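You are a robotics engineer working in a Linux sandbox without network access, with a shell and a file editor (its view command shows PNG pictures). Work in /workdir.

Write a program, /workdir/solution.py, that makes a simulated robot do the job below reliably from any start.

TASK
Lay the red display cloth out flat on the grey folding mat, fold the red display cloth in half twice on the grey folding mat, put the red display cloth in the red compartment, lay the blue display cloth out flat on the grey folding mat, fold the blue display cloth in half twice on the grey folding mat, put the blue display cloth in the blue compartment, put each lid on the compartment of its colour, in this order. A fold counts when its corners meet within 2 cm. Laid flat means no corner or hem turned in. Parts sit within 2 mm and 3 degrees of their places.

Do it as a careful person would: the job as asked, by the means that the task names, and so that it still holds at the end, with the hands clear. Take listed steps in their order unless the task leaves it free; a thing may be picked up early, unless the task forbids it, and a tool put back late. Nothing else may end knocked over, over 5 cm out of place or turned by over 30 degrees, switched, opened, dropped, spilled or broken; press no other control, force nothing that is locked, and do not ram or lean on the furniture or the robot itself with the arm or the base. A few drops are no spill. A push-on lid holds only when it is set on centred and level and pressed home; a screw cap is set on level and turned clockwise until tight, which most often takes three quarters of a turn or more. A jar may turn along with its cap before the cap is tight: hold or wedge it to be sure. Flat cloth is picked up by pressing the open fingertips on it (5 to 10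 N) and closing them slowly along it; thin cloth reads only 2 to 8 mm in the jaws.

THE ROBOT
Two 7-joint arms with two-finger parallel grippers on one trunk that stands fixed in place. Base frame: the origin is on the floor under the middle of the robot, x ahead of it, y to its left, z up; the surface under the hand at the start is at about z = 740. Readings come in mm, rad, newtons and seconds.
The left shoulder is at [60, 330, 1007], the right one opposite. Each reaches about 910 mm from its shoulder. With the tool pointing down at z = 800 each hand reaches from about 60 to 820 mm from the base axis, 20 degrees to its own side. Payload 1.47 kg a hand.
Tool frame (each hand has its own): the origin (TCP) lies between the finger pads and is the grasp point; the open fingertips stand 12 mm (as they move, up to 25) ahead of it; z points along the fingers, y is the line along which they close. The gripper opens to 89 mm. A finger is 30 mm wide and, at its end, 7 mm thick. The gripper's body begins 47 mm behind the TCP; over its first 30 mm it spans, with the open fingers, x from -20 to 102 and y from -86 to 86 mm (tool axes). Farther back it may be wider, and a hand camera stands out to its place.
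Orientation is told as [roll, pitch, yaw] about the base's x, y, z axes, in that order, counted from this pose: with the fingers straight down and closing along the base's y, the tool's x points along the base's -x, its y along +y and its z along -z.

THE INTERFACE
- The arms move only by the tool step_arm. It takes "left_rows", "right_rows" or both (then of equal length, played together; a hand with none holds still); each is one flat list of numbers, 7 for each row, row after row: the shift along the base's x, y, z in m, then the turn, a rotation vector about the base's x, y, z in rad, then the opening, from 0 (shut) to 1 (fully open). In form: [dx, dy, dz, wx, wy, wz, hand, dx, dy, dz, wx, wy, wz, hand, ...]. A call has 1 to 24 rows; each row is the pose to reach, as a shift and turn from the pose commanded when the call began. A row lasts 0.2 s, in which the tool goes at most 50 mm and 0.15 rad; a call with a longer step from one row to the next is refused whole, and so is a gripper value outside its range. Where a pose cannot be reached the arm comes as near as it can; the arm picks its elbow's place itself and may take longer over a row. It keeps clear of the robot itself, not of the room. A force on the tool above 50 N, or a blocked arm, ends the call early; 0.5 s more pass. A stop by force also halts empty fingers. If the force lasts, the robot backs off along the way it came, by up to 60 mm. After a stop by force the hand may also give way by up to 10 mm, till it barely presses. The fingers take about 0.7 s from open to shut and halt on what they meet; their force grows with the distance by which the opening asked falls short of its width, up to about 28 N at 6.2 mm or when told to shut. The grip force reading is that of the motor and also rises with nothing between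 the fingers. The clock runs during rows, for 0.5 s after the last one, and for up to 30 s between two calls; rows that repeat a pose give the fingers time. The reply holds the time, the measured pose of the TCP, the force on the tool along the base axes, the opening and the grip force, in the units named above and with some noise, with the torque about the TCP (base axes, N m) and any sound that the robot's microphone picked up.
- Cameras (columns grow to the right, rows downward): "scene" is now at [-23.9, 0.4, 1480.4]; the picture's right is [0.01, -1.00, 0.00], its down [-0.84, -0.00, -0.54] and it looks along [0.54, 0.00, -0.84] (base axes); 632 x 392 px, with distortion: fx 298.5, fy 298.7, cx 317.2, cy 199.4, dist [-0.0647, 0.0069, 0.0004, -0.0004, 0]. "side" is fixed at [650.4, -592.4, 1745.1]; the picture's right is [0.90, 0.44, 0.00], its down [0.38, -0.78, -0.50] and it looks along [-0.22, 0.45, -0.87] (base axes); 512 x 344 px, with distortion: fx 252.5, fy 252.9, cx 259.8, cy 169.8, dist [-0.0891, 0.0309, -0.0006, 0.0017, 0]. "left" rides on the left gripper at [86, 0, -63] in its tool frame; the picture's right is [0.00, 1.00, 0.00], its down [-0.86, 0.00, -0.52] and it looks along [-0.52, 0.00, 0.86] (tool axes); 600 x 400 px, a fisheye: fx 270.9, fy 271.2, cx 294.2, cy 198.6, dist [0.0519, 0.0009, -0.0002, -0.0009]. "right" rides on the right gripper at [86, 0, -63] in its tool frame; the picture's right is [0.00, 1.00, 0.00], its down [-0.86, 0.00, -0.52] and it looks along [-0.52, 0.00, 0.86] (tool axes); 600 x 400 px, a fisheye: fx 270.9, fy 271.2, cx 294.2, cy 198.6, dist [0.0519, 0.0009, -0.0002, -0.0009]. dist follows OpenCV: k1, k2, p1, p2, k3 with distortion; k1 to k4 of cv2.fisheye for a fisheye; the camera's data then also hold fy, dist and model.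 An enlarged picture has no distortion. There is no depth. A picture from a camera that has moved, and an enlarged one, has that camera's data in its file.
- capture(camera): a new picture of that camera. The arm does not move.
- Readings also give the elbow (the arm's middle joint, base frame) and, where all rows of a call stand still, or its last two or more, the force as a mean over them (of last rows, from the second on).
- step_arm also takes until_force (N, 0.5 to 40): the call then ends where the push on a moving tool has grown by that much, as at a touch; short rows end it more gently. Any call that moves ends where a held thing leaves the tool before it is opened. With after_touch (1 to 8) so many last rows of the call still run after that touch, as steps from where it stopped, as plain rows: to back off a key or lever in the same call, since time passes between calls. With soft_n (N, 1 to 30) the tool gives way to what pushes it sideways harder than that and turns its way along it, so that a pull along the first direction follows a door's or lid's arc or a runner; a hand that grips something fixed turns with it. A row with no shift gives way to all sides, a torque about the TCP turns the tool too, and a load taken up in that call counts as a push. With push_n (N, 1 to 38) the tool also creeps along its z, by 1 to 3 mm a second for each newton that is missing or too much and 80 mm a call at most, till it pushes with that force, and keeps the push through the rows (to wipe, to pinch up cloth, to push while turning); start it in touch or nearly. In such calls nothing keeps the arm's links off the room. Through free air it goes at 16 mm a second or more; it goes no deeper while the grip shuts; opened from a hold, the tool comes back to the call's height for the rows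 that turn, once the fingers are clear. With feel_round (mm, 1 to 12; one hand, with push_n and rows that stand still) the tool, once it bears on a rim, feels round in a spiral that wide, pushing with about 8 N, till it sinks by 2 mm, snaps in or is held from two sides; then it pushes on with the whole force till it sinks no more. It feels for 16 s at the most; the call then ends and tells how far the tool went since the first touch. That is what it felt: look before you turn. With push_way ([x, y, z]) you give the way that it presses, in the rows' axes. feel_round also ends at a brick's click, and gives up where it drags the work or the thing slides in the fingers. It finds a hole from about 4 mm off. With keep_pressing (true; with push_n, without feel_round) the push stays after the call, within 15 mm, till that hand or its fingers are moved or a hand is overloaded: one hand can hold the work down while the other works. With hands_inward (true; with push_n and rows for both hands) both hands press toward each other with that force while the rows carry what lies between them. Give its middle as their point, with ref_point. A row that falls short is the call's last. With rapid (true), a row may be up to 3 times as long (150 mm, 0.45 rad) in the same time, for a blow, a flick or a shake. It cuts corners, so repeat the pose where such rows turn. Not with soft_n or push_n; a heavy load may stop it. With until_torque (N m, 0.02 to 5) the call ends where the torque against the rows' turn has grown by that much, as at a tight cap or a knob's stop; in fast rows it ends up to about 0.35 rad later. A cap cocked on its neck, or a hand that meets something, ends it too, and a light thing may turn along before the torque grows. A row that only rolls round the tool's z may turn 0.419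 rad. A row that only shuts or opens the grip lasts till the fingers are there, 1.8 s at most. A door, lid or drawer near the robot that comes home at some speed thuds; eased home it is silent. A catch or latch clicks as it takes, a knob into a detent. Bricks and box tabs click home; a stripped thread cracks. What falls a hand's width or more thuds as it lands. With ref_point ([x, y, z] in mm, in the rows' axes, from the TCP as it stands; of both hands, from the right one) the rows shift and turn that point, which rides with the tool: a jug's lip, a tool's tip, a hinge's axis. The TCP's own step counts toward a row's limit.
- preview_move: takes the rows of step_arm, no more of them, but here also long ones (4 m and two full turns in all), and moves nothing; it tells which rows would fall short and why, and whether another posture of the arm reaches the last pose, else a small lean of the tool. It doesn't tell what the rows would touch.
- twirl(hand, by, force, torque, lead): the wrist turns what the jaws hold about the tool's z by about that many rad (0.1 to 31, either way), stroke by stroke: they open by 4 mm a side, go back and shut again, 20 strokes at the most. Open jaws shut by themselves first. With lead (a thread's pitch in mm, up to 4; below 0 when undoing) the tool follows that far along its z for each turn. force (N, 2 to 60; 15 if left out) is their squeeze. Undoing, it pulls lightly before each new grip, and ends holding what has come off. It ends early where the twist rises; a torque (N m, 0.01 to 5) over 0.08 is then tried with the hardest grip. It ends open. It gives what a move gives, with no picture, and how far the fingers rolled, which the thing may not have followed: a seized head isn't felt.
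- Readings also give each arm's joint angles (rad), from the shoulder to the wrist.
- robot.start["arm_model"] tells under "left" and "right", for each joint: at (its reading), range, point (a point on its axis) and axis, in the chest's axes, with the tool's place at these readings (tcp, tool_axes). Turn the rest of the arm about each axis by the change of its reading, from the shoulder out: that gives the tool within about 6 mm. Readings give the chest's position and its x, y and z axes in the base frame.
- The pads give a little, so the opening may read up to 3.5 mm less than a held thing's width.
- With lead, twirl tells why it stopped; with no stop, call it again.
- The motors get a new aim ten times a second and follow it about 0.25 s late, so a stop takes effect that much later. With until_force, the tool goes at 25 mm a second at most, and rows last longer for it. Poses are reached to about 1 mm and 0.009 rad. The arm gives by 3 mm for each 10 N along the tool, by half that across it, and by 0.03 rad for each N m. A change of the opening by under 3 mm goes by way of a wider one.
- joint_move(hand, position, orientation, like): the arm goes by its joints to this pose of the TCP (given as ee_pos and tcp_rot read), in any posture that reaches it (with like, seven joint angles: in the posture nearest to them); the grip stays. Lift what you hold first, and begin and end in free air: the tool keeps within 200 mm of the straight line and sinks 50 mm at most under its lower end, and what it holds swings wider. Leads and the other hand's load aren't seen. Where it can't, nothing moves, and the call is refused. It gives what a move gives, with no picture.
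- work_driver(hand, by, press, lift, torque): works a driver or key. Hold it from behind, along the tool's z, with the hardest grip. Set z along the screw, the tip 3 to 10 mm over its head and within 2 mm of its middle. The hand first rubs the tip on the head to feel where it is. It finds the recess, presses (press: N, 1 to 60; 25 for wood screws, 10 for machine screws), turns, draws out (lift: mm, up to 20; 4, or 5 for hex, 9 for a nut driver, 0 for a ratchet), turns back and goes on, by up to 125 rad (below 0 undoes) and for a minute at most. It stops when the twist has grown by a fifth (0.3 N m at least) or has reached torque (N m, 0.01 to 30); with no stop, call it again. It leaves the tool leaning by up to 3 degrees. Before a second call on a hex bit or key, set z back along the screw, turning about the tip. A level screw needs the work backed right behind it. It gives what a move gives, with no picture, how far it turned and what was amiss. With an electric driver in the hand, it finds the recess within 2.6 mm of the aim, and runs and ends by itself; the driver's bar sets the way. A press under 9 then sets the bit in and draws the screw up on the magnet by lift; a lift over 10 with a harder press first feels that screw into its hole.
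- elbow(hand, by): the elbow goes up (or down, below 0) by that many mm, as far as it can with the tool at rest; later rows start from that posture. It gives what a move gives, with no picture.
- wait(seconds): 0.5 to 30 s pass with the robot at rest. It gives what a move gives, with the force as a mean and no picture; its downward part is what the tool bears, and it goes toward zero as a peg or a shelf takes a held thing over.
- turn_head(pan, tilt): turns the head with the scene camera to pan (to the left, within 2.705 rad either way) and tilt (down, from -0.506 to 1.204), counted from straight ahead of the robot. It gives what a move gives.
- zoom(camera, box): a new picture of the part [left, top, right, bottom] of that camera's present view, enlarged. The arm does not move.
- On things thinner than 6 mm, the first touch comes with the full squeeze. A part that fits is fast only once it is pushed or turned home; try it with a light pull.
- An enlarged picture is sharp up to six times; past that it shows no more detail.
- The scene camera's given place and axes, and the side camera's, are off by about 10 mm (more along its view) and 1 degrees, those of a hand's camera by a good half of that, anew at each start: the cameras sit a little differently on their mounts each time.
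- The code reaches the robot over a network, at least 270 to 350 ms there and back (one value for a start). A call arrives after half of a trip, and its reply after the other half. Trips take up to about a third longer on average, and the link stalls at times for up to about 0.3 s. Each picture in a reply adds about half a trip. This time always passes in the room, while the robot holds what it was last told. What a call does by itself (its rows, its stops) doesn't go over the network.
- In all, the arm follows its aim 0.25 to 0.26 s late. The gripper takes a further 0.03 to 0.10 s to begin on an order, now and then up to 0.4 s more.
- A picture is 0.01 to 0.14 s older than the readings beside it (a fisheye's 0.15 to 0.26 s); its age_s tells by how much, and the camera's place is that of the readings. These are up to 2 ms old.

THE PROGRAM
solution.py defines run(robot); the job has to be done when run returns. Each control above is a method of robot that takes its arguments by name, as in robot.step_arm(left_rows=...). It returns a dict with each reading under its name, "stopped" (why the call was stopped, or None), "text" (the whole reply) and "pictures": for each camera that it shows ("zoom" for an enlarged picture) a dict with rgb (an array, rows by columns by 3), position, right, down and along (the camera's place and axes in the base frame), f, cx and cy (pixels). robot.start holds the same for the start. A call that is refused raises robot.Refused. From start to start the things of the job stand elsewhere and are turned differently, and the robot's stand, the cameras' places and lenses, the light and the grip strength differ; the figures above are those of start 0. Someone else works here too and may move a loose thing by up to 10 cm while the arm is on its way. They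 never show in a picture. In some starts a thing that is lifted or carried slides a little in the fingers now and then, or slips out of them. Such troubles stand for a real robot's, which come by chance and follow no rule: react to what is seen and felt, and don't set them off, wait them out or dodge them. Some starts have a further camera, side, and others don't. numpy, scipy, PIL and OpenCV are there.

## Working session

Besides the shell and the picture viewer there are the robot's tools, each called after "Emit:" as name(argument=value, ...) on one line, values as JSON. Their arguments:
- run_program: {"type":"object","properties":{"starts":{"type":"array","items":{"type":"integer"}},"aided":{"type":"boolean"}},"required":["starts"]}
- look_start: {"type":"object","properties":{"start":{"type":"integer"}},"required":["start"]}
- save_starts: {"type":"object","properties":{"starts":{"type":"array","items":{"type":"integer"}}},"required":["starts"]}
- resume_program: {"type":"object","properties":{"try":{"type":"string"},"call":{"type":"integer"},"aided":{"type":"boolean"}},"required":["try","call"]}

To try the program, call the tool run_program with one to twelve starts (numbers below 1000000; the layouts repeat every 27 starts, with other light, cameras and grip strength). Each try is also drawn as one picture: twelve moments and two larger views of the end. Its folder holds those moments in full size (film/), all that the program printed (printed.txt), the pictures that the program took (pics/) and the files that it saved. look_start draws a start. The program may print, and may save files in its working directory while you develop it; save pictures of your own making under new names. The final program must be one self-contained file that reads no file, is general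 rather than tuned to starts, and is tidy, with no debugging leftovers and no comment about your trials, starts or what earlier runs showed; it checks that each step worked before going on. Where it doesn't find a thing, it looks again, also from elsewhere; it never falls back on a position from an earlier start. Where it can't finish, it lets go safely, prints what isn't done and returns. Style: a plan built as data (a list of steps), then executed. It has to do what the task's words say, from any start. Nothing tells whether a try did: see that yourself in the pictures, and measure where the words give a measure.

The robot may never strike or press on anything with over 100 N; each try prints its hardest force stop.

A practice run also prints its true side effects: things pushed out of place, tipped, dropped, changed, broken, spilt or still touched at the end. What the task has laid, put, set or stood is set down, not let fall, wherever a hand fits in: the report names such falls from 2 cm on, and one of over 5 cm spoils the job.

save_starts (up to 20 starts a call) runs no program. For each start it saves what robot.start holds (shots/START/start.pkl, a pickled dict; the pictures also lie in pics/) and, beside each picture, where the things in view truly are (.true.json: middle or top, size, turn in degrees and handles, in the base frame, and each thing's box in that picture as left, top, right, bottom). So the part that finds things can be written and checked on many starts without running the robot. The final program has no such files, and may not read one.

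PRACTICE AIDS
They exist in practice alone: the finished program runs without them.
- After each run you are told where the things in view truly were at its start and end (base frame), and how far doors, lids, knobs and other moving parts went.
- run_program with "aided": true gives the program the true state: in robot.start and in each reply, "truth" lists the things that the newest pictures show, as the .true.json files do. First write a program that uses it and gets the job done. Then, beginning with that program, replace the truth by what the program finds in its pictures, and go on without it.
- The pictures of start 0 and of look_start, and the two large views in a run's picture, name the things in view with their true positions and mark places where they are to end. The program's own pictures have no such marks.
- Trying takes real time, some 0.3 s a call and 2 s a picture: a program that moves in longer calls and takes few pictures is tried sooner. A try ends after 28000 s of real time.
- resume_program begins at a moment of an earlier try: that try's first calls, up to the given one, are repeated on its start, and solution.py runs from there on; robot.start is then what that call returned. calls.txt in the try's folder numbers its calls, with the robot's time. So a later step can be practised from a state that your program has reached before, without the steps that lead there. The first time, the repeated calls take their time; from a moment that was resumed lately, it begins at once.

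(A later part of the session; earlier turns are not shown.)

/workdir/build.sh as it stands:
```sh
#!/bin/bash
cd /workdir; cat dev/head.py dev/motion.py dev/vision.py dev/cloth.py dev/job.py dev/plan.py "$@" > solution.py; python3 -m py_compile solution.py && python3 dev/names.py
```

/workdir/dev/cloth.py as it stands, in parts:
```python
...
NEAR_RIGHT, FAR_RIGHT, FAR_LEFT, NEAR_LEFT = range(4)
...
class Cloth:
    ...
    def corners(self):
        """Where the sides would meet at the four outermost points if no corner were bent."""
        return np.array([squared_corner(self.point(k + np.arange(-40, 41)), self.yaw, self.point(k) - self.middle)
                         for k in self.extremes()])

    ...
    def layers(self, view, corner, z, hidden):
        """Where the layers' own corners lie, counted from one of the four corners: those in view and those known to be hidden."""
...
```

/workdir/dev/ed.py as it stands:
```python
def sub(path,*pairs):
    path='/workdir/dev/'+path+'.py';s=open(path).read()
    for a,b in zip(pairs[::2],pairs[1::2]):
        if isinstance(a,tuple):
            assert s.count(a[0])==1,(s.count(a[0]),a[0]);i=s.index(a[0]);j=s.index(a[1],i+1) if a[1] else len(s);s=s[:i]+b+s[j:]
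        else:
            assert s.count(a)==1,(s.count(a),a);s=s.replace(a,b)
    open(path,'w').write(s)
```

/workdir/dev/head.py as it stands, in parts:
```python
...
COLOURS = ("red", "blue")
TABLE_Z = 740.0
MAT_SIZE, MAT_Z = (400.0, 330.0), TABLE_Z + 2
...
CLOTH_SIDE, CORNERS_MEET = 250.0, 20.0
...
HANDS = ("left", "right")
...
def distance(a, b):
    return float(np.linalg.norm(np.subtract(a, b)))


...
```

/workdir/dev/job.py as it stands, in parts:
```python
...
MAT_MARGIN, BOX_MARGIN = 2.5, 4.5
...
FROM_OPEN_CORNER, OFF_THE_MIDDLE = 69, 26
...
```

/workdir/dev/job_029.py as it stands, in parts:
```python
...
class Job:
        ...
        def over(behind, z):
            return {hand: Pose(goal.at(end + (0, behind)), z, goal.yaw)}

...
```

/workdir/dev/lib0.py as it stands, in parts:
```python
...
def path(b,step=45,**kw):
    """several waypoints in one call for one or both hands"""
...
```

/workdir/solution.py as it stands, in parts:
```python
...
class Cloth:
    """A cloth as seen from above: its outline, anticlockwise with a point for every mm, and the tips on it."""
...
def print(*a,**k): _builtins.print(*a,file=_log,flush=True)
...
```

```bash
cd /workdir; cat dev/cloth.py; cat dev/head.py
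```

```text
# ---------------------------------------------------------------- reading a cloth's shape

# A pinch begins with one finger depth mm in from the grip's point and the other margin mm out from it, the first one
# higher by tilt. They meet at the outer finger (meet 0), which draws the top layer along, or at the inner one (meet 1).
# The fingertips press hard, or else stay at the height skim, where they take nothing but the top one of several layers.
Pinch = namedtuple("Pinch", "depth margin meet tilt last_tilt skim", defaults=[None])
HEM, PLEAT = Pinch(24, 8, 0.0, 0.03, 0.04), Pinch(19, 19, 0.5, 0.0, 0.0)
TWO_LAYERS, FOUR_LAYERS = Pinch(40, 8, 1.0, 0.035, 0.08), Pinch(43, 8, 1.0, 0.03, 0.05)
TOP_OF = {layers: Pinch(42, -9, 0.3, -0.01, -0.02, skim) for layers, skim in ((2, 1.6), (3, 2.1), (4, 3.5))}
Grip = namedtuple("Grip", "xy inward pinch", defaults=[HEM])
Tip = namedtuple("Tip", "index xy angle bluntness")
RIGHT, FAR, LEFT, NEAR = range(4)
NEAR_RIGHT, FAR_RIGHT, FAR_LEFT, NEAR_LEFT = range(4)
CUT_CORNER = 7.0


def deeper(pinch, misses):
    return pinch._replace(depth=pinch.depth + 4 * misses, margin=pinch.margin + 3 * misses)


class Cloth:
    """A cloth as seen from above: its outline, anticlockwise with a point for every mm, and the tips on it."""

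    def __init__(self, outline):
        points = gaussian_filter1d(outline, 1.2, axis=0, mode="wrap")
        area = cv2.contourArea(points.astype(np.float32), True)
        points = np.vstack([points, points[:1]])[::1 if area > 0 else -1]
        along = np.r_[0, np.cumsum(np.linalg.norm(np.diff(points, axis=0), axis=1))]
        self.outline = np.stack([np.interp(np.arange(along[-1]), along, values) for values in points.T], axis=1)
        self.spread = abs(area) / CLOTH_SIDE ** 2
        self.middle, self.yaw = self.outline.mean(axis=0), wrap(enclosing(self.outline)[0].yaw, np.pi / 2)
        coarse, fine = self.angles(0, 14), self.angles(0, 5)
        wide = self.angles(5, 30)
        indices = np.flatnonzero((coarse == minimum_filter1d(coarse, 25, mode="wrap")) & (coarse < 150))
        self.tips = [Tip(k, self.outline[k], wide[k], fine[k]) for k in indices]

    def point(self, index):
        return self.outline[np.asarray(index) % len(self.outline)]

    def angles(self, near, far):
        """The inner angle, in degrees, between the stretches of outline on either side of each point."""
        k = np.arange(len(self.outline))
        ahead, behind = ((self.point(k + way * far) - self.point(k + way * near)) @ [1, 1j] for way in (1, -1))
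        return np.degrees(np.angle(behind * ahead.conj()) + 0.6) % 360 - np.degrees(0.6)

    def bulges(self, first, length):
        """How far the outline stands out of, and falls back from, the chord over a stretch of it."""
        points = self.point(first + np.sign(length) * np.arange(abs(length) + 1))
        inward = (points - points[0]) @ across(unit(points[-1] - points[0])) * np.sign(length)
        return -inward.min(), inward.max()

    def straight_run(self, tip, way):
        return next((run for run in range(20, 260, 4) if max(self.bulges(tip.index + 3 * way, way * run)) > 4), 260)

    def grip(self, tip, way, along=15):
        """A grip on the hem, so far from the tip along the outline (way is 1 or -1)."""
        k = tip.index + way * int(along)
        return Grip(self.point(k), way * across(unit(self.point(k + 16 * way) - self.point(k - 10 * way))))

    def edge_grip(self, xy, inward, pinch):
        """A grip where a finger that comes in along the line through xy meets the cloth."""
        in_line = self.outline[np.abs((self.outline - xy) @ across(inward)) < FINGER_WIDTH / 2]
        return Grip(xy + inward * ((in_line - xy) @ inward).min(), inward, pinch)

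    def side_grip(self, side, along, pinch=HEM):
        """A grip on a side of the cloth, so far from its first corner (or back from its second one, below zero)."""
        first, second = np.roll(self.corners(), -side, axis=0)[:2]
        hem = unit(second - first)
        return self.edge_grip((first if along > 0 else second) + along * hem, across(hem), pinch)

    def extremes(self):
        """The indices of the four outermost points: near right, far right, far left, near left."""
        return [int(np.argmax(self.outline @ towards(self.yaw + np.pi / 4 * k))) for k in (-3, -1, 1, 3)]

    def corners(self):
        """Where the sides would meet at the four outermost points if no corner were bent."""
        return np.array([squared_corner(self.point(k + np.arange(-40, 41)), self.yaw, self.point(k) - self.middle)
                         for k in self.extremes()])

    def sides(self):
        """The lengths of the right, far, left and near side."""
        return np.linalg.norm(np.roll(self.corners(), -1, axis=0) - self.corners(), axis=1)

    def corners_cut(self):
        """How much is missing at each corner."""
        return cdist(self.corners(), self.outline).min(axis=1)

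    def layers(self, view, corner, z, hidden):
        """Where the layers' own corners lie, counted from one of the four corners: those in view and those known to be hidden."""
        point = self.corners()[corner]
        axes = np.array([axis * np.sign(axis @ (self.middle - point)) for axis in Spot(0, 0, self.yaw).axes])
        close = self.outline[np.linalg.norm(self.outline - point, axis=1) < 60]
        outermost = [close[np.argmin(close @ axes.T @ towards(angle))] for angle in (0.4, np.pi / 2 - 0.4)]
        insets = [max(0.0, innermost_hem(view, point, along, inward, z)) for inward, along in permutations(axes)]
        return np.array([*outermost, point + insets @ axes, *(xy for xy in hidden if distance(xy, point) < 60)]) - point

    def lies_open(self):
        return self.spread > 0.95 and self.sides().min() > 0.94 * CLOTH_SIDE

    def lies_flat(self, slack=0.0):
        return (self.spread > 0.99 - slack / 400 and self.sides().min() > CLOTH_SIDE - 4 - slack
                and self.corners_cut().max() < CUT_CORNER + slack)

    def lies_folded(self):
        return 0.22 < self.spread < 0.6 and self.spread * CLOTH_SIDE ** 2 > 0.86 * enclosing(self.outline)[1].prod()

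    def lies_halved(self):
        return 0.46 < self.spread < 0.56 and (np.abs(self.sides() - [127, 258, 127, 258]) < [8, 12, 8, 12]).all()

    def lies_quartered(self):
        return 0.22 < self.spread < 0.31 and (np.abs(self.sides() - 122) < 24).all()

    def pairs(self, let_go, spreads):
        """Pairs of grips, the best first, given where the cloth was let go and its spreads before the last two-handed moves."""
        if len(spreads) > 6:
            return []
        no_gain = bool(spreads) and self.spread < spreads[-1] + 0.03 and len(let_go) == 2
        stalled = len(spreads) > 2 and self.spread < min(spreads[-3] + 0.05, 0.9)
        hems = [] if stalled else self.hem_pairs(let_go, no_gain)
        options = self.side_pairs() if self.spread > 0.93 else []
        options += hems if self.spread > 0.54 else []
        options += self.side_pairs()[:1] if self.spread > 0.78 and not stalled else []
        options += self.triangle_pairs(let_go) if 0 < len(spreads) < 4 and len(let_go) == 2 and self.spread < 0.65 else []
        options += hems if self.spread > 0.4 and spreads else []
        return options + (self.head_and_tail_pairs(let_go) if len(let_go) == 1 else [])

    def side_pairs(self):
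        """Grips for a cloth that lies open. Taken by its far side it is turned over, so tucked-under corners come on top."""
        along = 15 + 1.4 * np.maximum(self.corners_cut() - 4, 0)
        right, far, left, near = ((self.side_grip(side, along[side]), self.side_grip(side, -along[side - 3])) for side in range(4))
        round_the_corner = [(right[1], far[1]), (right[1], left[0])]
        return [far, *round_the_corner, right, near] if along.max() > 19 else [far, near, *round_the_corner]

    def triangle_pairs(self, let_go):
        """Grips for a cloth that was held by opposite corners: one of these, and the corner that hung lowest."""
        ends = [min(self.tips, key=lambda tip: distance(tip.xy, xy)) for xy in let_go]
        upward = across(unit(ends[1].xy - ends[0].xy))
        apex = max(self.tips, key=lambda tip: abs((tip.xy - ends[0].xy) @ upward) - 0.3 * tip.angle)
        if distance(ends[0].xy, ends[1].xy) < 1.15 * CLOTH_SIDE or apex.angle > 135 or abs((apex.xy - ends[0].xy) @ upward) < 95:
            return []
        options = []
        for end in ends:
            way = 1 if (apex.index - end.index) % len(self.outline) < len(self.outline) / 2 else -1
            options += [(100 * (top == way) + 20 * (foot != way) - self.straight_run(apex, -way) / 4 + end.bluntness,
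                         (self.grip(end, foot, 22), self.grip(apex, top, 12))) for top, foot in product((1, -1), repeat=2)]
        return [grips for _, grips in sorted(options, key=lambda option: option[0])]

    def hem_pairs(self, let_go, fresh):
        """Pairs of grips at what may be the two ends of one hem, the likeliest first; if fresh, not the pair just let go."""
        options = []
        for a, b in permutations(self.tips, 2):
            length, span = (b.index - a.index) % len(self.outline), distance(a.xy, b.xy)
            if not 0.74 * CLOTH_SIDE < span < 1.04 * CLOTH_SIDE or length > 1.3 * CLOTH_SIDE:
                continue
            out, back = self.bulges(a.index, length)
            doubt = max(0, 0.96 * CLOTH_SIDE - span) / 25 + max(0, span - CLOTH_SIDE) / 5 + max(0, out - 6) / 10 + max(0, back - 8) / 20
            for tip in (a, b):
                doubt += max(0, tip.angle - 96) / 10 + max(0, 82 - tip.angle) / 40 + max(0, tip.bluntness - 125) / 25
            used = sum(any(distance(tip.xy, xy) < 45 for xy in let_go) for tip in (a, b))
            doubt += 0.4 * used
            if doubt < 3 and not (fresh and used == 2):
                options += [(doubt + 0.8 * (first == second), (self.grip(a, first), self.grip(b, second)))
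                            for first, second in ((1, -1), (1, 1), (-1, -1))]
        return [grips for _, grips in sorted(options, key=lambda option: option[0])]

    def head_and_tail_pairs(self, let_go):
        """Grips for a cloth that was dragged out by one point. Its tail is a free corner; stretched between the head
        and the hem beside that corner, the cloth keeps just one fold, which leaves a whole hem uncovered."""
        tail = max(self.tips, key=lambda tip: distance(tip.xy, let_go[0]))
        head = max(self.tips, key=lambda tip: distance(tip.xy, tail.xy))
        length = distance(head.xy, tail.xy)
        if length < 1.08 * CLOTH_SIDE:
            return []
        run, way = max((self.straight_run(tail, way), way) for way in (1, -1))
        free = length > 1.22 * CLOTH_SIDE and 65 < tail.angle < 115 and run > 60
        return [(self.grip(head, side, 18), self.grip(tail, way, along))
                for along in (min(run - 28, 58) if free else 15, 30) for side in (-way, way)]

    def single_grips(self, shunned):
        """Grips at the tips, first at those that are most like a free corner and away from the shunned places."""
        def doubt(tip):
            return (max(tip.angle, 70) + tip.bluntness - 0.3 * distance(tip.xy, self.middle)
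                    + 80 * any(distance(tip.xy, xy) < 45 for xy in shunned))

        return [(self.grip(tip, pick((1, -1), key=lambda way: (self.straight_run(tip, way), way)), along),)
                for along, pick in ((17, max), (17, min), (55, max)) for tip in sorted(self.tips, key=doubt)]
"""Flattens, folds and boxes two display cloths, then puts the lids on their compartments.

Lengths are in mm and angles in rad, in the robot's base frame.
"""
from collections import Counter, namedtuple
from contextlib import suppress
from copy import copy
from itertools import permutations, product

import cv2
import numpy as np
from scipy.ndimage import gaussian_filter1d, minimum_filter1d
from scipy.optimize import least_squares
from scipy.signal import find_peaks
from scipy.spatial.distance import cdist, pdist
from scipy.spatial.transform import Rotation

# The things of the job
COLOURS = ("red", "blue")
TABLE_Z = 740.0
MAT_SIZE, MAT_Z = (400.0, 330.0), TABLE_Z + 2
BOX_SIZE, BOX_FLOOR, BOX_TOP = (352.0, 176.0), TABLE_Z + 6, TABLE_Z + 44
COMPARTMENT_SIDE, COMPARTMENT_AT = 164.0, {"red": (-88.0, 0.0), "blue": (88.0, 0.0)}
INLAY_SIDE, LID_THICKNESS, PLUG_DEPTH = 149.0, 12.0, 6.0
CLOTH_SIDE, CORNERS_MEET = 250.0, 20.0
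CLEAR_Z = TABLE_Z + 95

# The robot
HANDS = ("left", "right")
SIDE = {"left": 1.0, "right": -1.0}
OTHER = {"left": "right", "right": "left", "red": "blue", "blue": "red"}
FULL_OPENING, FINGER_AHEAD, FINGER_WIDTH, FINGER_THICKNESS = 89.0, 26.0, 30.0, 7.0
CAMERA_AT = np.array([86.0, 0.0, -63.0])
CAMERA_AXES = np.array([[0.0, 1.0, 0.0], [-0.857, 0.0, -0.516], [-0.516, 0.0, 0.857]])
WRIST_BEHIND, WRIST_ASIDE, WRIST_REACH, WRIST_ROLL = 247.0, 76.0, 634.0, 2.55
NEAREST_REACH, WOUND_UP = 265.0, 0.7
HAND_BALLS = np.array([[0, 0, 5, 32], [0, 35, -55, 32], [0, -35, -55, 32], [0, 0, -110, 54], [0, 0, -165, 54],
                       [0, 0, -215, 54], [0, 0, -265, 62], [86, 0, -63, 26], [66, 0, -105, 24], [-62, 0, -150, 28]])
ROW_TIME, ROW_TURN, ROWS_PER_CALL = 0.2, 0.14, 24


class Setback(Exception):
    """A step did not work out."""


class Unfolded(Setback):
    """The cloth has lost its shape and has to be laid out anew."""


def unit(v):
    v = np.asarray(v, float)
    return v / max(np.linalg.norm(v), 1e-9)


def distance(a, b):
    return float(np.linalg.norm(np.subtract(a, b)))


def heading(v):
    return float(np.arctan2(v[1], v[0]))


def towards(angle):
    return np.array([np.cos(angle), np.sin(angle)])


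def across(v):
    return np.array([-v[1], v[0]])


def wrap(angle, period=2 * np.pi):
    return (angle + period / 2) % period - period / 2
```

```bash
cd /workdir; nproc; cat dev/f12.py; echo ------; cat dev/mock.py; ls | head -50; ls -d tries/* | tail -30
```

```text
2
exec(open('dev/f11.py').read().split("if __name__")[0])
S=[a for a in A if 'LM' in a and len(a['LM'])==5];print(len(S))
t2=np.array([pdist(a['M'][:,:2]).max() for a in S]);t3=np.array([pdist(a['M']).max() for a in S])
B=[a for a in A if 'B' in a and 'M' in a and pdist(a['B'][:,:2]).max()<50]
D=np.array([(a['B']-a['B'][0])-(a['M']-a['M'][0]) for a in B]);print(len(B),np.median(D,0).ravel(),D.std(0).ravel())
p2=np.array([np.mean([pdist((a['M']+d)[:,:2]).max()<20 for d in D]) for a in S])*(t2<20);p3=np.array([np.mean([pdist(a['M']+d).max()<20 for d in D]) for a in S])*(t3<20)
def meas(a,sh,k=1):
    L=a['LM'].astype(float);L[3:]=np.minimum(L[3:]+sh,-1)*k;return pdist(L).max()
for sh in((0,0),(2,0),(3,-2),(4,-2),(4,-4),(6,-4),(4,-6),(6,-7)):
    m=np.array([meas(a,sh) for a in S]);print(sh,'r %.2f %.2f'%(np.corrcoef(np.minimum(m,30),np.minimum(t2,30))[0,1],np.corrcoef(np.minimum(m,30),p2)[0,1]),*('| %d: n%d bad2 %d bad3 %d p2 %.1f p3 %.1f'%(th,(m<=th).sum(),(t2[m<=th]>=20).sum(),(t3[m<=th]>=20).sum(),p2[m<=th].sum(),p3[m<=th].sum()) for th in(13,15,17,19)))
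for a in sorted((a for a in B if 'LM' in a and len(a['LM'])==5),key=lambda a:a['gB']):
    print(a['tag'],'gB %.0f m %.0f'%(a['gB'],meas(a,(4,-4))),'hid',(a['LM'][3:]+(4,-4)).tolist(),'M %.0f/%.0f B %.0f/%.0f'%(pdist(a['M'][:,:2]).max(),pdist(a['M']).max(),pdist(a['B'][:,:2]).max(),pdist(a['B']).max()),a['sM'],a['sB'],'h %.0f %.0f'%(a['ghR'],a['ghL']),'b',a.get('bunch',0))
print('best shifts')
for name,T in(('63B',[a for a in A if a['run']==63 and a['v']=='B' and 'M' in a]),('64',[a for a in A if a['run']==64 and 'M' in a])):
    X=np.array([a['M'] for a in T],float);res=[]
    def sc(Y,k):
        g=lambda Z:np.linalg.norm(Z[...,:,None,:k]-Z[...,None,:,:k],axis=-1).max((-1,-2));s=lambda x:1/(1+np.exp((x-19)/1.5))
        return (s(g(Y))[:,None]*s(g(Y[:,None]+D))).mean()
    for x2 in(-3,0,3,6):
      for y2 in(-6,-3,0,3):
        for x in(-6,-3,0,3,6):
          for y in(-6,-3,0,3):
            Y=X+[[0,0,0],[x2,y2,0],[x,y,0],[x,y,0]];res.append((round(sc(Y,2)+sc(Y,3),2),round(sc(Y,2),2),x2,y2,x,y))
    print(name,len(T),'now %.2f %.2f'%(sc(X,2),sc(X,3)),np.array(sorted(res)[::-1][:4]).round(2).tolist())
------
import pickle,sys,traceback
exec(''.join(open(f'/workdir/dev/{n}.py').read() for n in('head','motion','vision','cloth','job','plan')))
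class Fake:
    class Refused(Exception): pass
    def __init__(s,k):
        s.start=pickle.load(open(f'/workdir/shots/{k}/start.pkl','rb'));s.r=dict(s.start);s.rot={h:Rotation.from_euler('y',np.pi) for h in HANDS};s.rows=0
    def step_arm(s,**k):
        s.r=dict(s.r,stopped=None,text='')
        for h in HANDS:
            if h+'_rows' in k:
                R=np.reshape(k[h+'_rows'],(-1,7));assert len(R)<=24
                P=np.vstack([np.zeros(7),R]);assert np.linalg.norm(np.diff(P[:,:3],axis=0),axis=1).max()<=.05*(3 if k.get('rapid') else 1)
                row=R[min(1,len(R)-1)] if 'until_force' in k else R[-1]
                if 'until_force' in k: s.r['stopped']='force'
                s.r[h+'_ee_pos']=list(np.add(s.r[h+'_ee_pos'],row[:3]*1e3));s.rot[h]=Rotation.from_rotvec(row[3:6])*s.rot[h]
                s.r[h+'_tcp_rot']=list((s.rot[h]*Rotation.from_euler('y',-np.pi)).as_euler('xyz'));s.r[h+'_grip_width']=max(s.w,row[6]*89)
        s.rows+=len(R);return s.r
    w=2.2
    def joint_move(s,**k): return s.r
    def turn_head(s,**k): return s.r
    def wait(s,**k): return s.r
    def capture(s,camera): return {'pictures':{camera:s.start['pictures'][camera]}}
    def zoom(s,camera,box): return {'pictures':{'zoom':s.start['pictures'][camera]}}
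def rect(c,a,b):
    P=c+np.array([[-a,-b],[a,-b],[a,b],[-a,b],[-a,-b]])/2
    return Cloth(np.vstack([np.linspace(p,q,200,endpoint=False) for p,q in zip(P,P[1:])]))
find_corner=lambda v,c,near,*o:near
if __name__=='__main__':
  import time
  Cloth.layers=lambda *a:np.eye(2)
  for m in[(440,86),(490,-64),(640,86),(640,36),(590,-64),(440,-114),(540,-14)]:
    r=Fake(0);j=Job(r);j.mat=Spot(*m,0);j.box=Spot(m[0]-15,m[1]-283,0);j.work=Spot(*j.mat.at(np.clip(j.mat.local((480, 0)), (-46, -12), (35, 5))),0)
    def sc(colour,near=None,radius=215,**k):
        j.view=j.look_down(j.work.xy if near is None else near,radius,**k);j.cloth=nxt;j.cloth_outline[colour]=nxt.outline;return nxt
    j.see_cloth=sc;j.see_box=lambda hand='right':j.look_down(j.box.xy,230,hand,380,j.facing_along(hand,j.box.xy,np.pi/2));j.box_stands=lambda a:False
    find_box=lambda *a:(j.box,1);find_packet=lambda v,c,p:rect(p.xy,128,128).outline
    try:
        nxt=rect(j.mat.at((50,150)),120,150);j.pull_aside('blue')
        nxt=rect(j.work.xy,250,250);sc('red');t=time.time();g=j.first_to_suit(nxt.pairs([],[.5]));print('%.1fs'%(time.time()-t),g[0]['right'].xy.round(),end='');nxt.single_grips([]);j.pinch(*g);j.spread_out();j.lay_flat('red');j.smooth_corners(nxt)
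        nxt=rect(j.work.xy+(42,0),124,250);j.fold_once('red');j.unfold(nxt)
        r.w=10
        with suppress(Setback): j.quarter('red',TWO_LAYERS,*nxt.corners())
        r.w=3;nxt=rect(j.work.xy+(42,62),124,124);j.fold_again('red');j.unfold(nxt);j.stow('red');j.cloth_outline['blue']=nxt.outline;j.stow('blue');j.strip_fingers();r.w=2;exec('with suppress(Setback): j.take_packet()');j.take_out('red');j.take_out('blue');j.withdraw();print(m,'ok',r.rows)
    except Exception: print(m,traceback.format_exc()[-700:])
__pycache__
build.sh
dev
dump.py
mont.py
pics
runs
shots
solution.py
start0ls: cannot access 'tries/*': No such file or directory
```

```bash
cd /workdir; cp dev/job.py dev/job_064.py; cp dev/cloth.py dev/cloth_064.py; cat > /tmp/e.py <<'EOF'
import sys; sys.path.insert(0,'/workdir/dev')
from ed import sub
sub('job', '{1: 2.5, 2: 5.8, 4: 5.3}', '{1: 2.5, 2: 8, 4: 5.3}',
 '{"left": (3, 4.5), "right": (-1, 5)}', '{"left": (7.5, 2), "right": (0, 4)}',
 'dict.fromkeys(HANDS, (5, -7))', 'dict.fromkeys(HANDS, (4, -10))',
 'MAT_MARGIN, BOX_MARGIN = 2.5, 4.5\n', '''# Corners have to meet with a margin for what can't be seen. It is the wider, the more seconds are left for each cloth.
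SECONDS_LEFT, CORNER_MARGIN = (300, 1500, 4000), (1, 4.5, 7)
''',
 'FROM_OPEN_CORNER, OFF_THE_MIDDLE = 69, 26\n', '''FROM_OPEN_CORNER, OFF_THE_MIDDLE = 69, 26
# How far the second fold draws the layers that it covers, ahead and to the left.
COVERED_DRIFT = (6, -4)
''',
 '''z, hidden=(), margin=MAT_MARGIN):
        """Makes sure that the layers meet at the corners, with a margin for their thickness and for what can't be seen."""
''', '''z, hidden=(), caution=1.0):
        """Makes sure that the layers meet at the corners."""
''',
 '''        if gap > CORNERS_MEET - margin:
''', '''        seconds_left = (PATIENCE - self.arms.reading["time_s"]) / len(COLOURS[COLOURS.index(colour):])
        if gap > CORNERS_MEET - caution * np.interp(seconds_left, SECONDS_LEFT, CORNER_MARGIN):
''',
 '(FAR_RIGHT, FAR_LEFT), MAT_Z + 1, covered)', '(FAR_RIGHT, FAR_LEFT), MAT_Z + 1, covered, caution=0.5)',
 'self.layers[FAR_LEFT][2:] + (1, 2))', 'self.layers[FAR_LEFT][2:] + COVERED_DRIFT)',
 'BOX_FLOOR + 4, margin=BOX_MARGIN)', 'BOX_FLOOR + 4, caution=1.2)')
sub('cloth', '''        return np.array([*outermost, point + insets @ axes, *(xy for xy in hidden if distance(xy, point) < 60)]) - point
''', '''        covered = [np.maximum((xy - point) @ axes.T, 1) for xy in hidden if distance(xy, point) < 60]
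        return np.vstack([outermost - point, [insets, *covered] @ axes])
''')
sub('head', 'CLEAR_Z = TABLE_Z + 95\n', '''CLEAR_Z = TABLE_Z + 95
# After so many seconds, work on a cloth that went wrong is no longer done over.
PATIENCE = 5000
''')
sub('plan', ' After PATIENCE seconds nothing is done over.', '', 'PATIENCE = 4000\n', '',
 'Job.lay_flat, (colour,), 6, 0', 'Job.lay_flat, (colour,), 15, 0',
 'Job.fold_once, (colour,), 15', 'Job.fold_once, (colour,), 40', 'Job.fold_again, (colour,), 15', 'Job.fold_again, (colour,), 40', 'Job.stow, (colour,), 15', 'Job.stow, (colour,), 40')
EOF
python3 /tmp/e.py && ./build.sh && time timeout 500 python3 dev/mock.py
```

```text
unused ['__init__']
0.0s [600. -36.](440, 86) ok 1298
0.0s [ 605. -169.](490, -64) ok 1365
0.1s [469. -36.](640, 86) ok 1215
0.0s [719. -86.](640, 36) ok 1314
0.0s [ 669. -169.](590, -64) ok 1369
0.0s [ 600. -219.](440, -114) ok 1359
0.0s [ 619. -119.](540, -14) ok 1360
real	0m7.187s
user	0m7.197s
sys	0m0.107s
```

```bash
cd /workdir; ls runs | tail -30; for d in $(ls -d runs/* | tail -40); do echo $d $(stat -c %y $d/calls.txt | cut -c12-19) $(tail -1 $d/calls.txt | cut -c1-60) $(ls -tr --time-style=full-iso -l $d/pics | sed -n 2p | awk '{print $7}' | cut -c1-8); done
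```

```text
062_start66
062_start68
062_start71
062_start73
062_start74
062_start76
063_start57
063_start61
063_start62
063_start63
063_start64
063_start65
063_start67
063_start69
063_start70
063_start72
063_start75
063_start77
064_start78
064_start79
064_start80
064_start81
064_start82
064_start83
064_start84
064_start85
064_start86
064_start87
064_start93
064_start95
runs/058_start13 00:00:00 121 325.3 s zoom 00:00:00
runs/059_start13 00:00:00 121 333.1 s zoom 00:00:00
runs/060_start11 00:00:00 103 261.7 s zoom 00:00:00
runs/061_start11 00:00:00 115 307.3 s zoom 00:00:00
runs/062_start54 00:00:00 486 1413.3 s step_arm 00:00:00
runs/062_start55 00:00:00 483 1459.3 s step_arm 00:00:00
runs/062_start56 00:00:00 499 1431.3 s zoom 00:00:00
runs/062_start58 00:00:00 453 1397.3 s step_arm 00:00:00
runs/062_start59 00:00:00 458 1344.8 s zoom 00:00:00
runs/062_start60 00:00:00 433 1370.1 s zoom 00:00:00
runs/062_start66 00:00:00 398 1034.3 s step_arm 00:00:00
runs/062_start68 00:00:00 481 1396.1 s step_arm 00:00:00
runs/062_start71 00:00:00 474 1424.5 s step_arm 00:00:00
runs/062_start73 00:00:00 510 1419.4 s zoom 00:00:00
runs/062_start74 00:00:00 434 1370.2 s capture 00:00:00
runs/062_start76 00:00:00 507 1484.8 s zoom 00:00:00
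runs/063_start57 00:00:00 511 1544.3 s step_arm 00:00:00
runs/063_start61 00:00:00 556 1502.5 s step_arm 00:00:00
runs/063_start62 00:00:00 530 1589.1 s step_arm 00:00:00
runs/063_start63 00:00:00 518 1553.2 s step_arm 00:00:00
runs/063_start64 00:00:00 542 1671.2 s step_arm 00:00:00
runs/063_start65 00:00:00 510 1416.1 s step_arm 00:00:00
runs/063_start67 00:00:00 554 1644.0 s step_arm 00:00:00
runs/063_start69 00:00:00 438 1182.9 s step_arm 00:00:00
runs/063_start70 00:00:00 579 1726.7 s step_arm 00:00:00
runs/063_start72 00:00:00 570 1677.2 s step_arm 00:00:00
runs/063_start75 00:00:00 551 1620.2 s step_arm 00:00:00
runs/063_start77 00:00:00 602 1640.2 s step_arm 00:00:00
runs/064_start78 00:00:00 502 1459.7 s step_arm 00:00:00
runs/064_start79 00:00:00 511 1472.5 s step_arm 00:00:00
runs/064_start80 00:00:00 464 1449.4 s step_arm 00:00:00
runs/064_start81 00:00:00 527 1459.2 s step_arm 00:00:00
runs/064_start82 00:00:00 470 1391.2 s step_arm 00:00:00
runs/064_start83 00:00:00 483 1456.5 s step_arm 00:00:00
runs/064_start84 00:00:00 474 1356.9 s step_arm 00:00:00
runs/064_start85 00:00:00 506 1423.6 s step_arm 00:00:00
runs/064_start86 00:00:00 538 1484.8 s step_arm 00:00:00
runs/064_start87 00:00:00 472 1430.6 s step_arm 00:00:00
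runs/064_start93 00:00:00 463 1400.5 s step_arm 00:00:00
runs/064_start95 00:00:00 450 1356.3 s step_arm 00:00:00
```

```bash
cd /workdir; cat > /tmp/t.py <<'EOF'
import numpy as np
exec(open('/workdir/solution.py').read())
innermost_hem=lambda *a:4.0
def rect(c,a,b):
    P=c+np.array([[-a,-b],[a,-b],[a,b],[-a,b],[-a,-b]])/2
    return Cloth(np.vstack([np.linspace(p,q,200,endpoint=False) for p,q in zip(P,P[1:])]))
c=rect(np.array([500.,0]),124,124)
print(c.layers(None,FAR_LEFT,743,()).round(1))
print(c.layers(None,FAR_LEFT,743,np.array([[566,55.],[550,70],[0,0]])).round(1))
print(c.layers(None,FAR_RIGHT,743,[np.array([566,-55.])]).round(1))
EOF
python3 /tmp/t.py; grep -n -i -E "spy|truth|open\(|pickle|exp[0-9]|debug|TODO" solution.py; wc solution.py; tail -38 solution.py; cp solution.py dev/solution_065.py
```

```text
[[-0.2 -0.4]
 [-0.2 -0.4]
 [-4.  -4. ]]
[[ -0.2  -0.4]
 [ -0.2  -0.4]
 [ -4.   -4. ]
 [ -1.   -7. ]
 [-12.   -1. ]]
[[-0.1  0.7]
 [-0.8  0.1]
 [-4.   4. ]
 [-1.   7. ]]
793:    def lies_open(self):
1224:            if cloth.lies_open() and self.on_mat(cloth) and not cloth.lies_flat(-1):
 1651 10326 90573 solution.py
        self.arms.attempt(each(self.arms.pose, lambda pose: pose.but(z=max(pose.z, TABLE_Z + 200))))


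# ---------------------------------------------------------------- the plan

# back tells how many steps to go back when the cloth has come unfolded.
Step = namedtuple("Step", "words action arguments tries back")

PLAN = [
    Step("find the mat and the box", Job.survey, (), 3, 0),
    *(step for colour in COLOURS for step in (
        Step(f"lay the {colour} cloth out flat on the mat", Job.lay_flat, (colour,), 15, 0),
        Step(f"fold the {colour} cloth in half", Job.fold_once, (colour,), 40, 1),
        Step(f"fold the {colour} cloth in half again", Job.fold_again, (colour,), 40, 2),
        Step(f"put the {colour} cloth in the {colour} compartment", Job.stow, (colour,), 40, 3))),
    *(Step(f"put the {colour} lid on the {colour} compartment", Job.put_lid, (colour,), 6, 0) for colour in COLOURS),
]


def run(robot):
    job, done, setbacks = Job(robot), 0, Counter()
    while done < len(PLAN):
        step = PLAN[done]
        try:
            step.action(job, *step.arguments)
            print(f"Done: {step.words}.")
            done += 1
        except (Setback, robot.Refused) as setback:
            print(f"Could not {step.words}: {setback}.")
            job.let_go()
            setbacks[step] += 1
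            if setbacks[step] == step.tries or (step.action is not Job.put_lid and job.arms.reading["time_s"] > PATIENCE):
                break
            if isinstance(setback, Unfolded):
                done -= step.back
    job.withdraw()
    for step in PLAN[done:]:
        print(f"Not done: {step.words}.")
```

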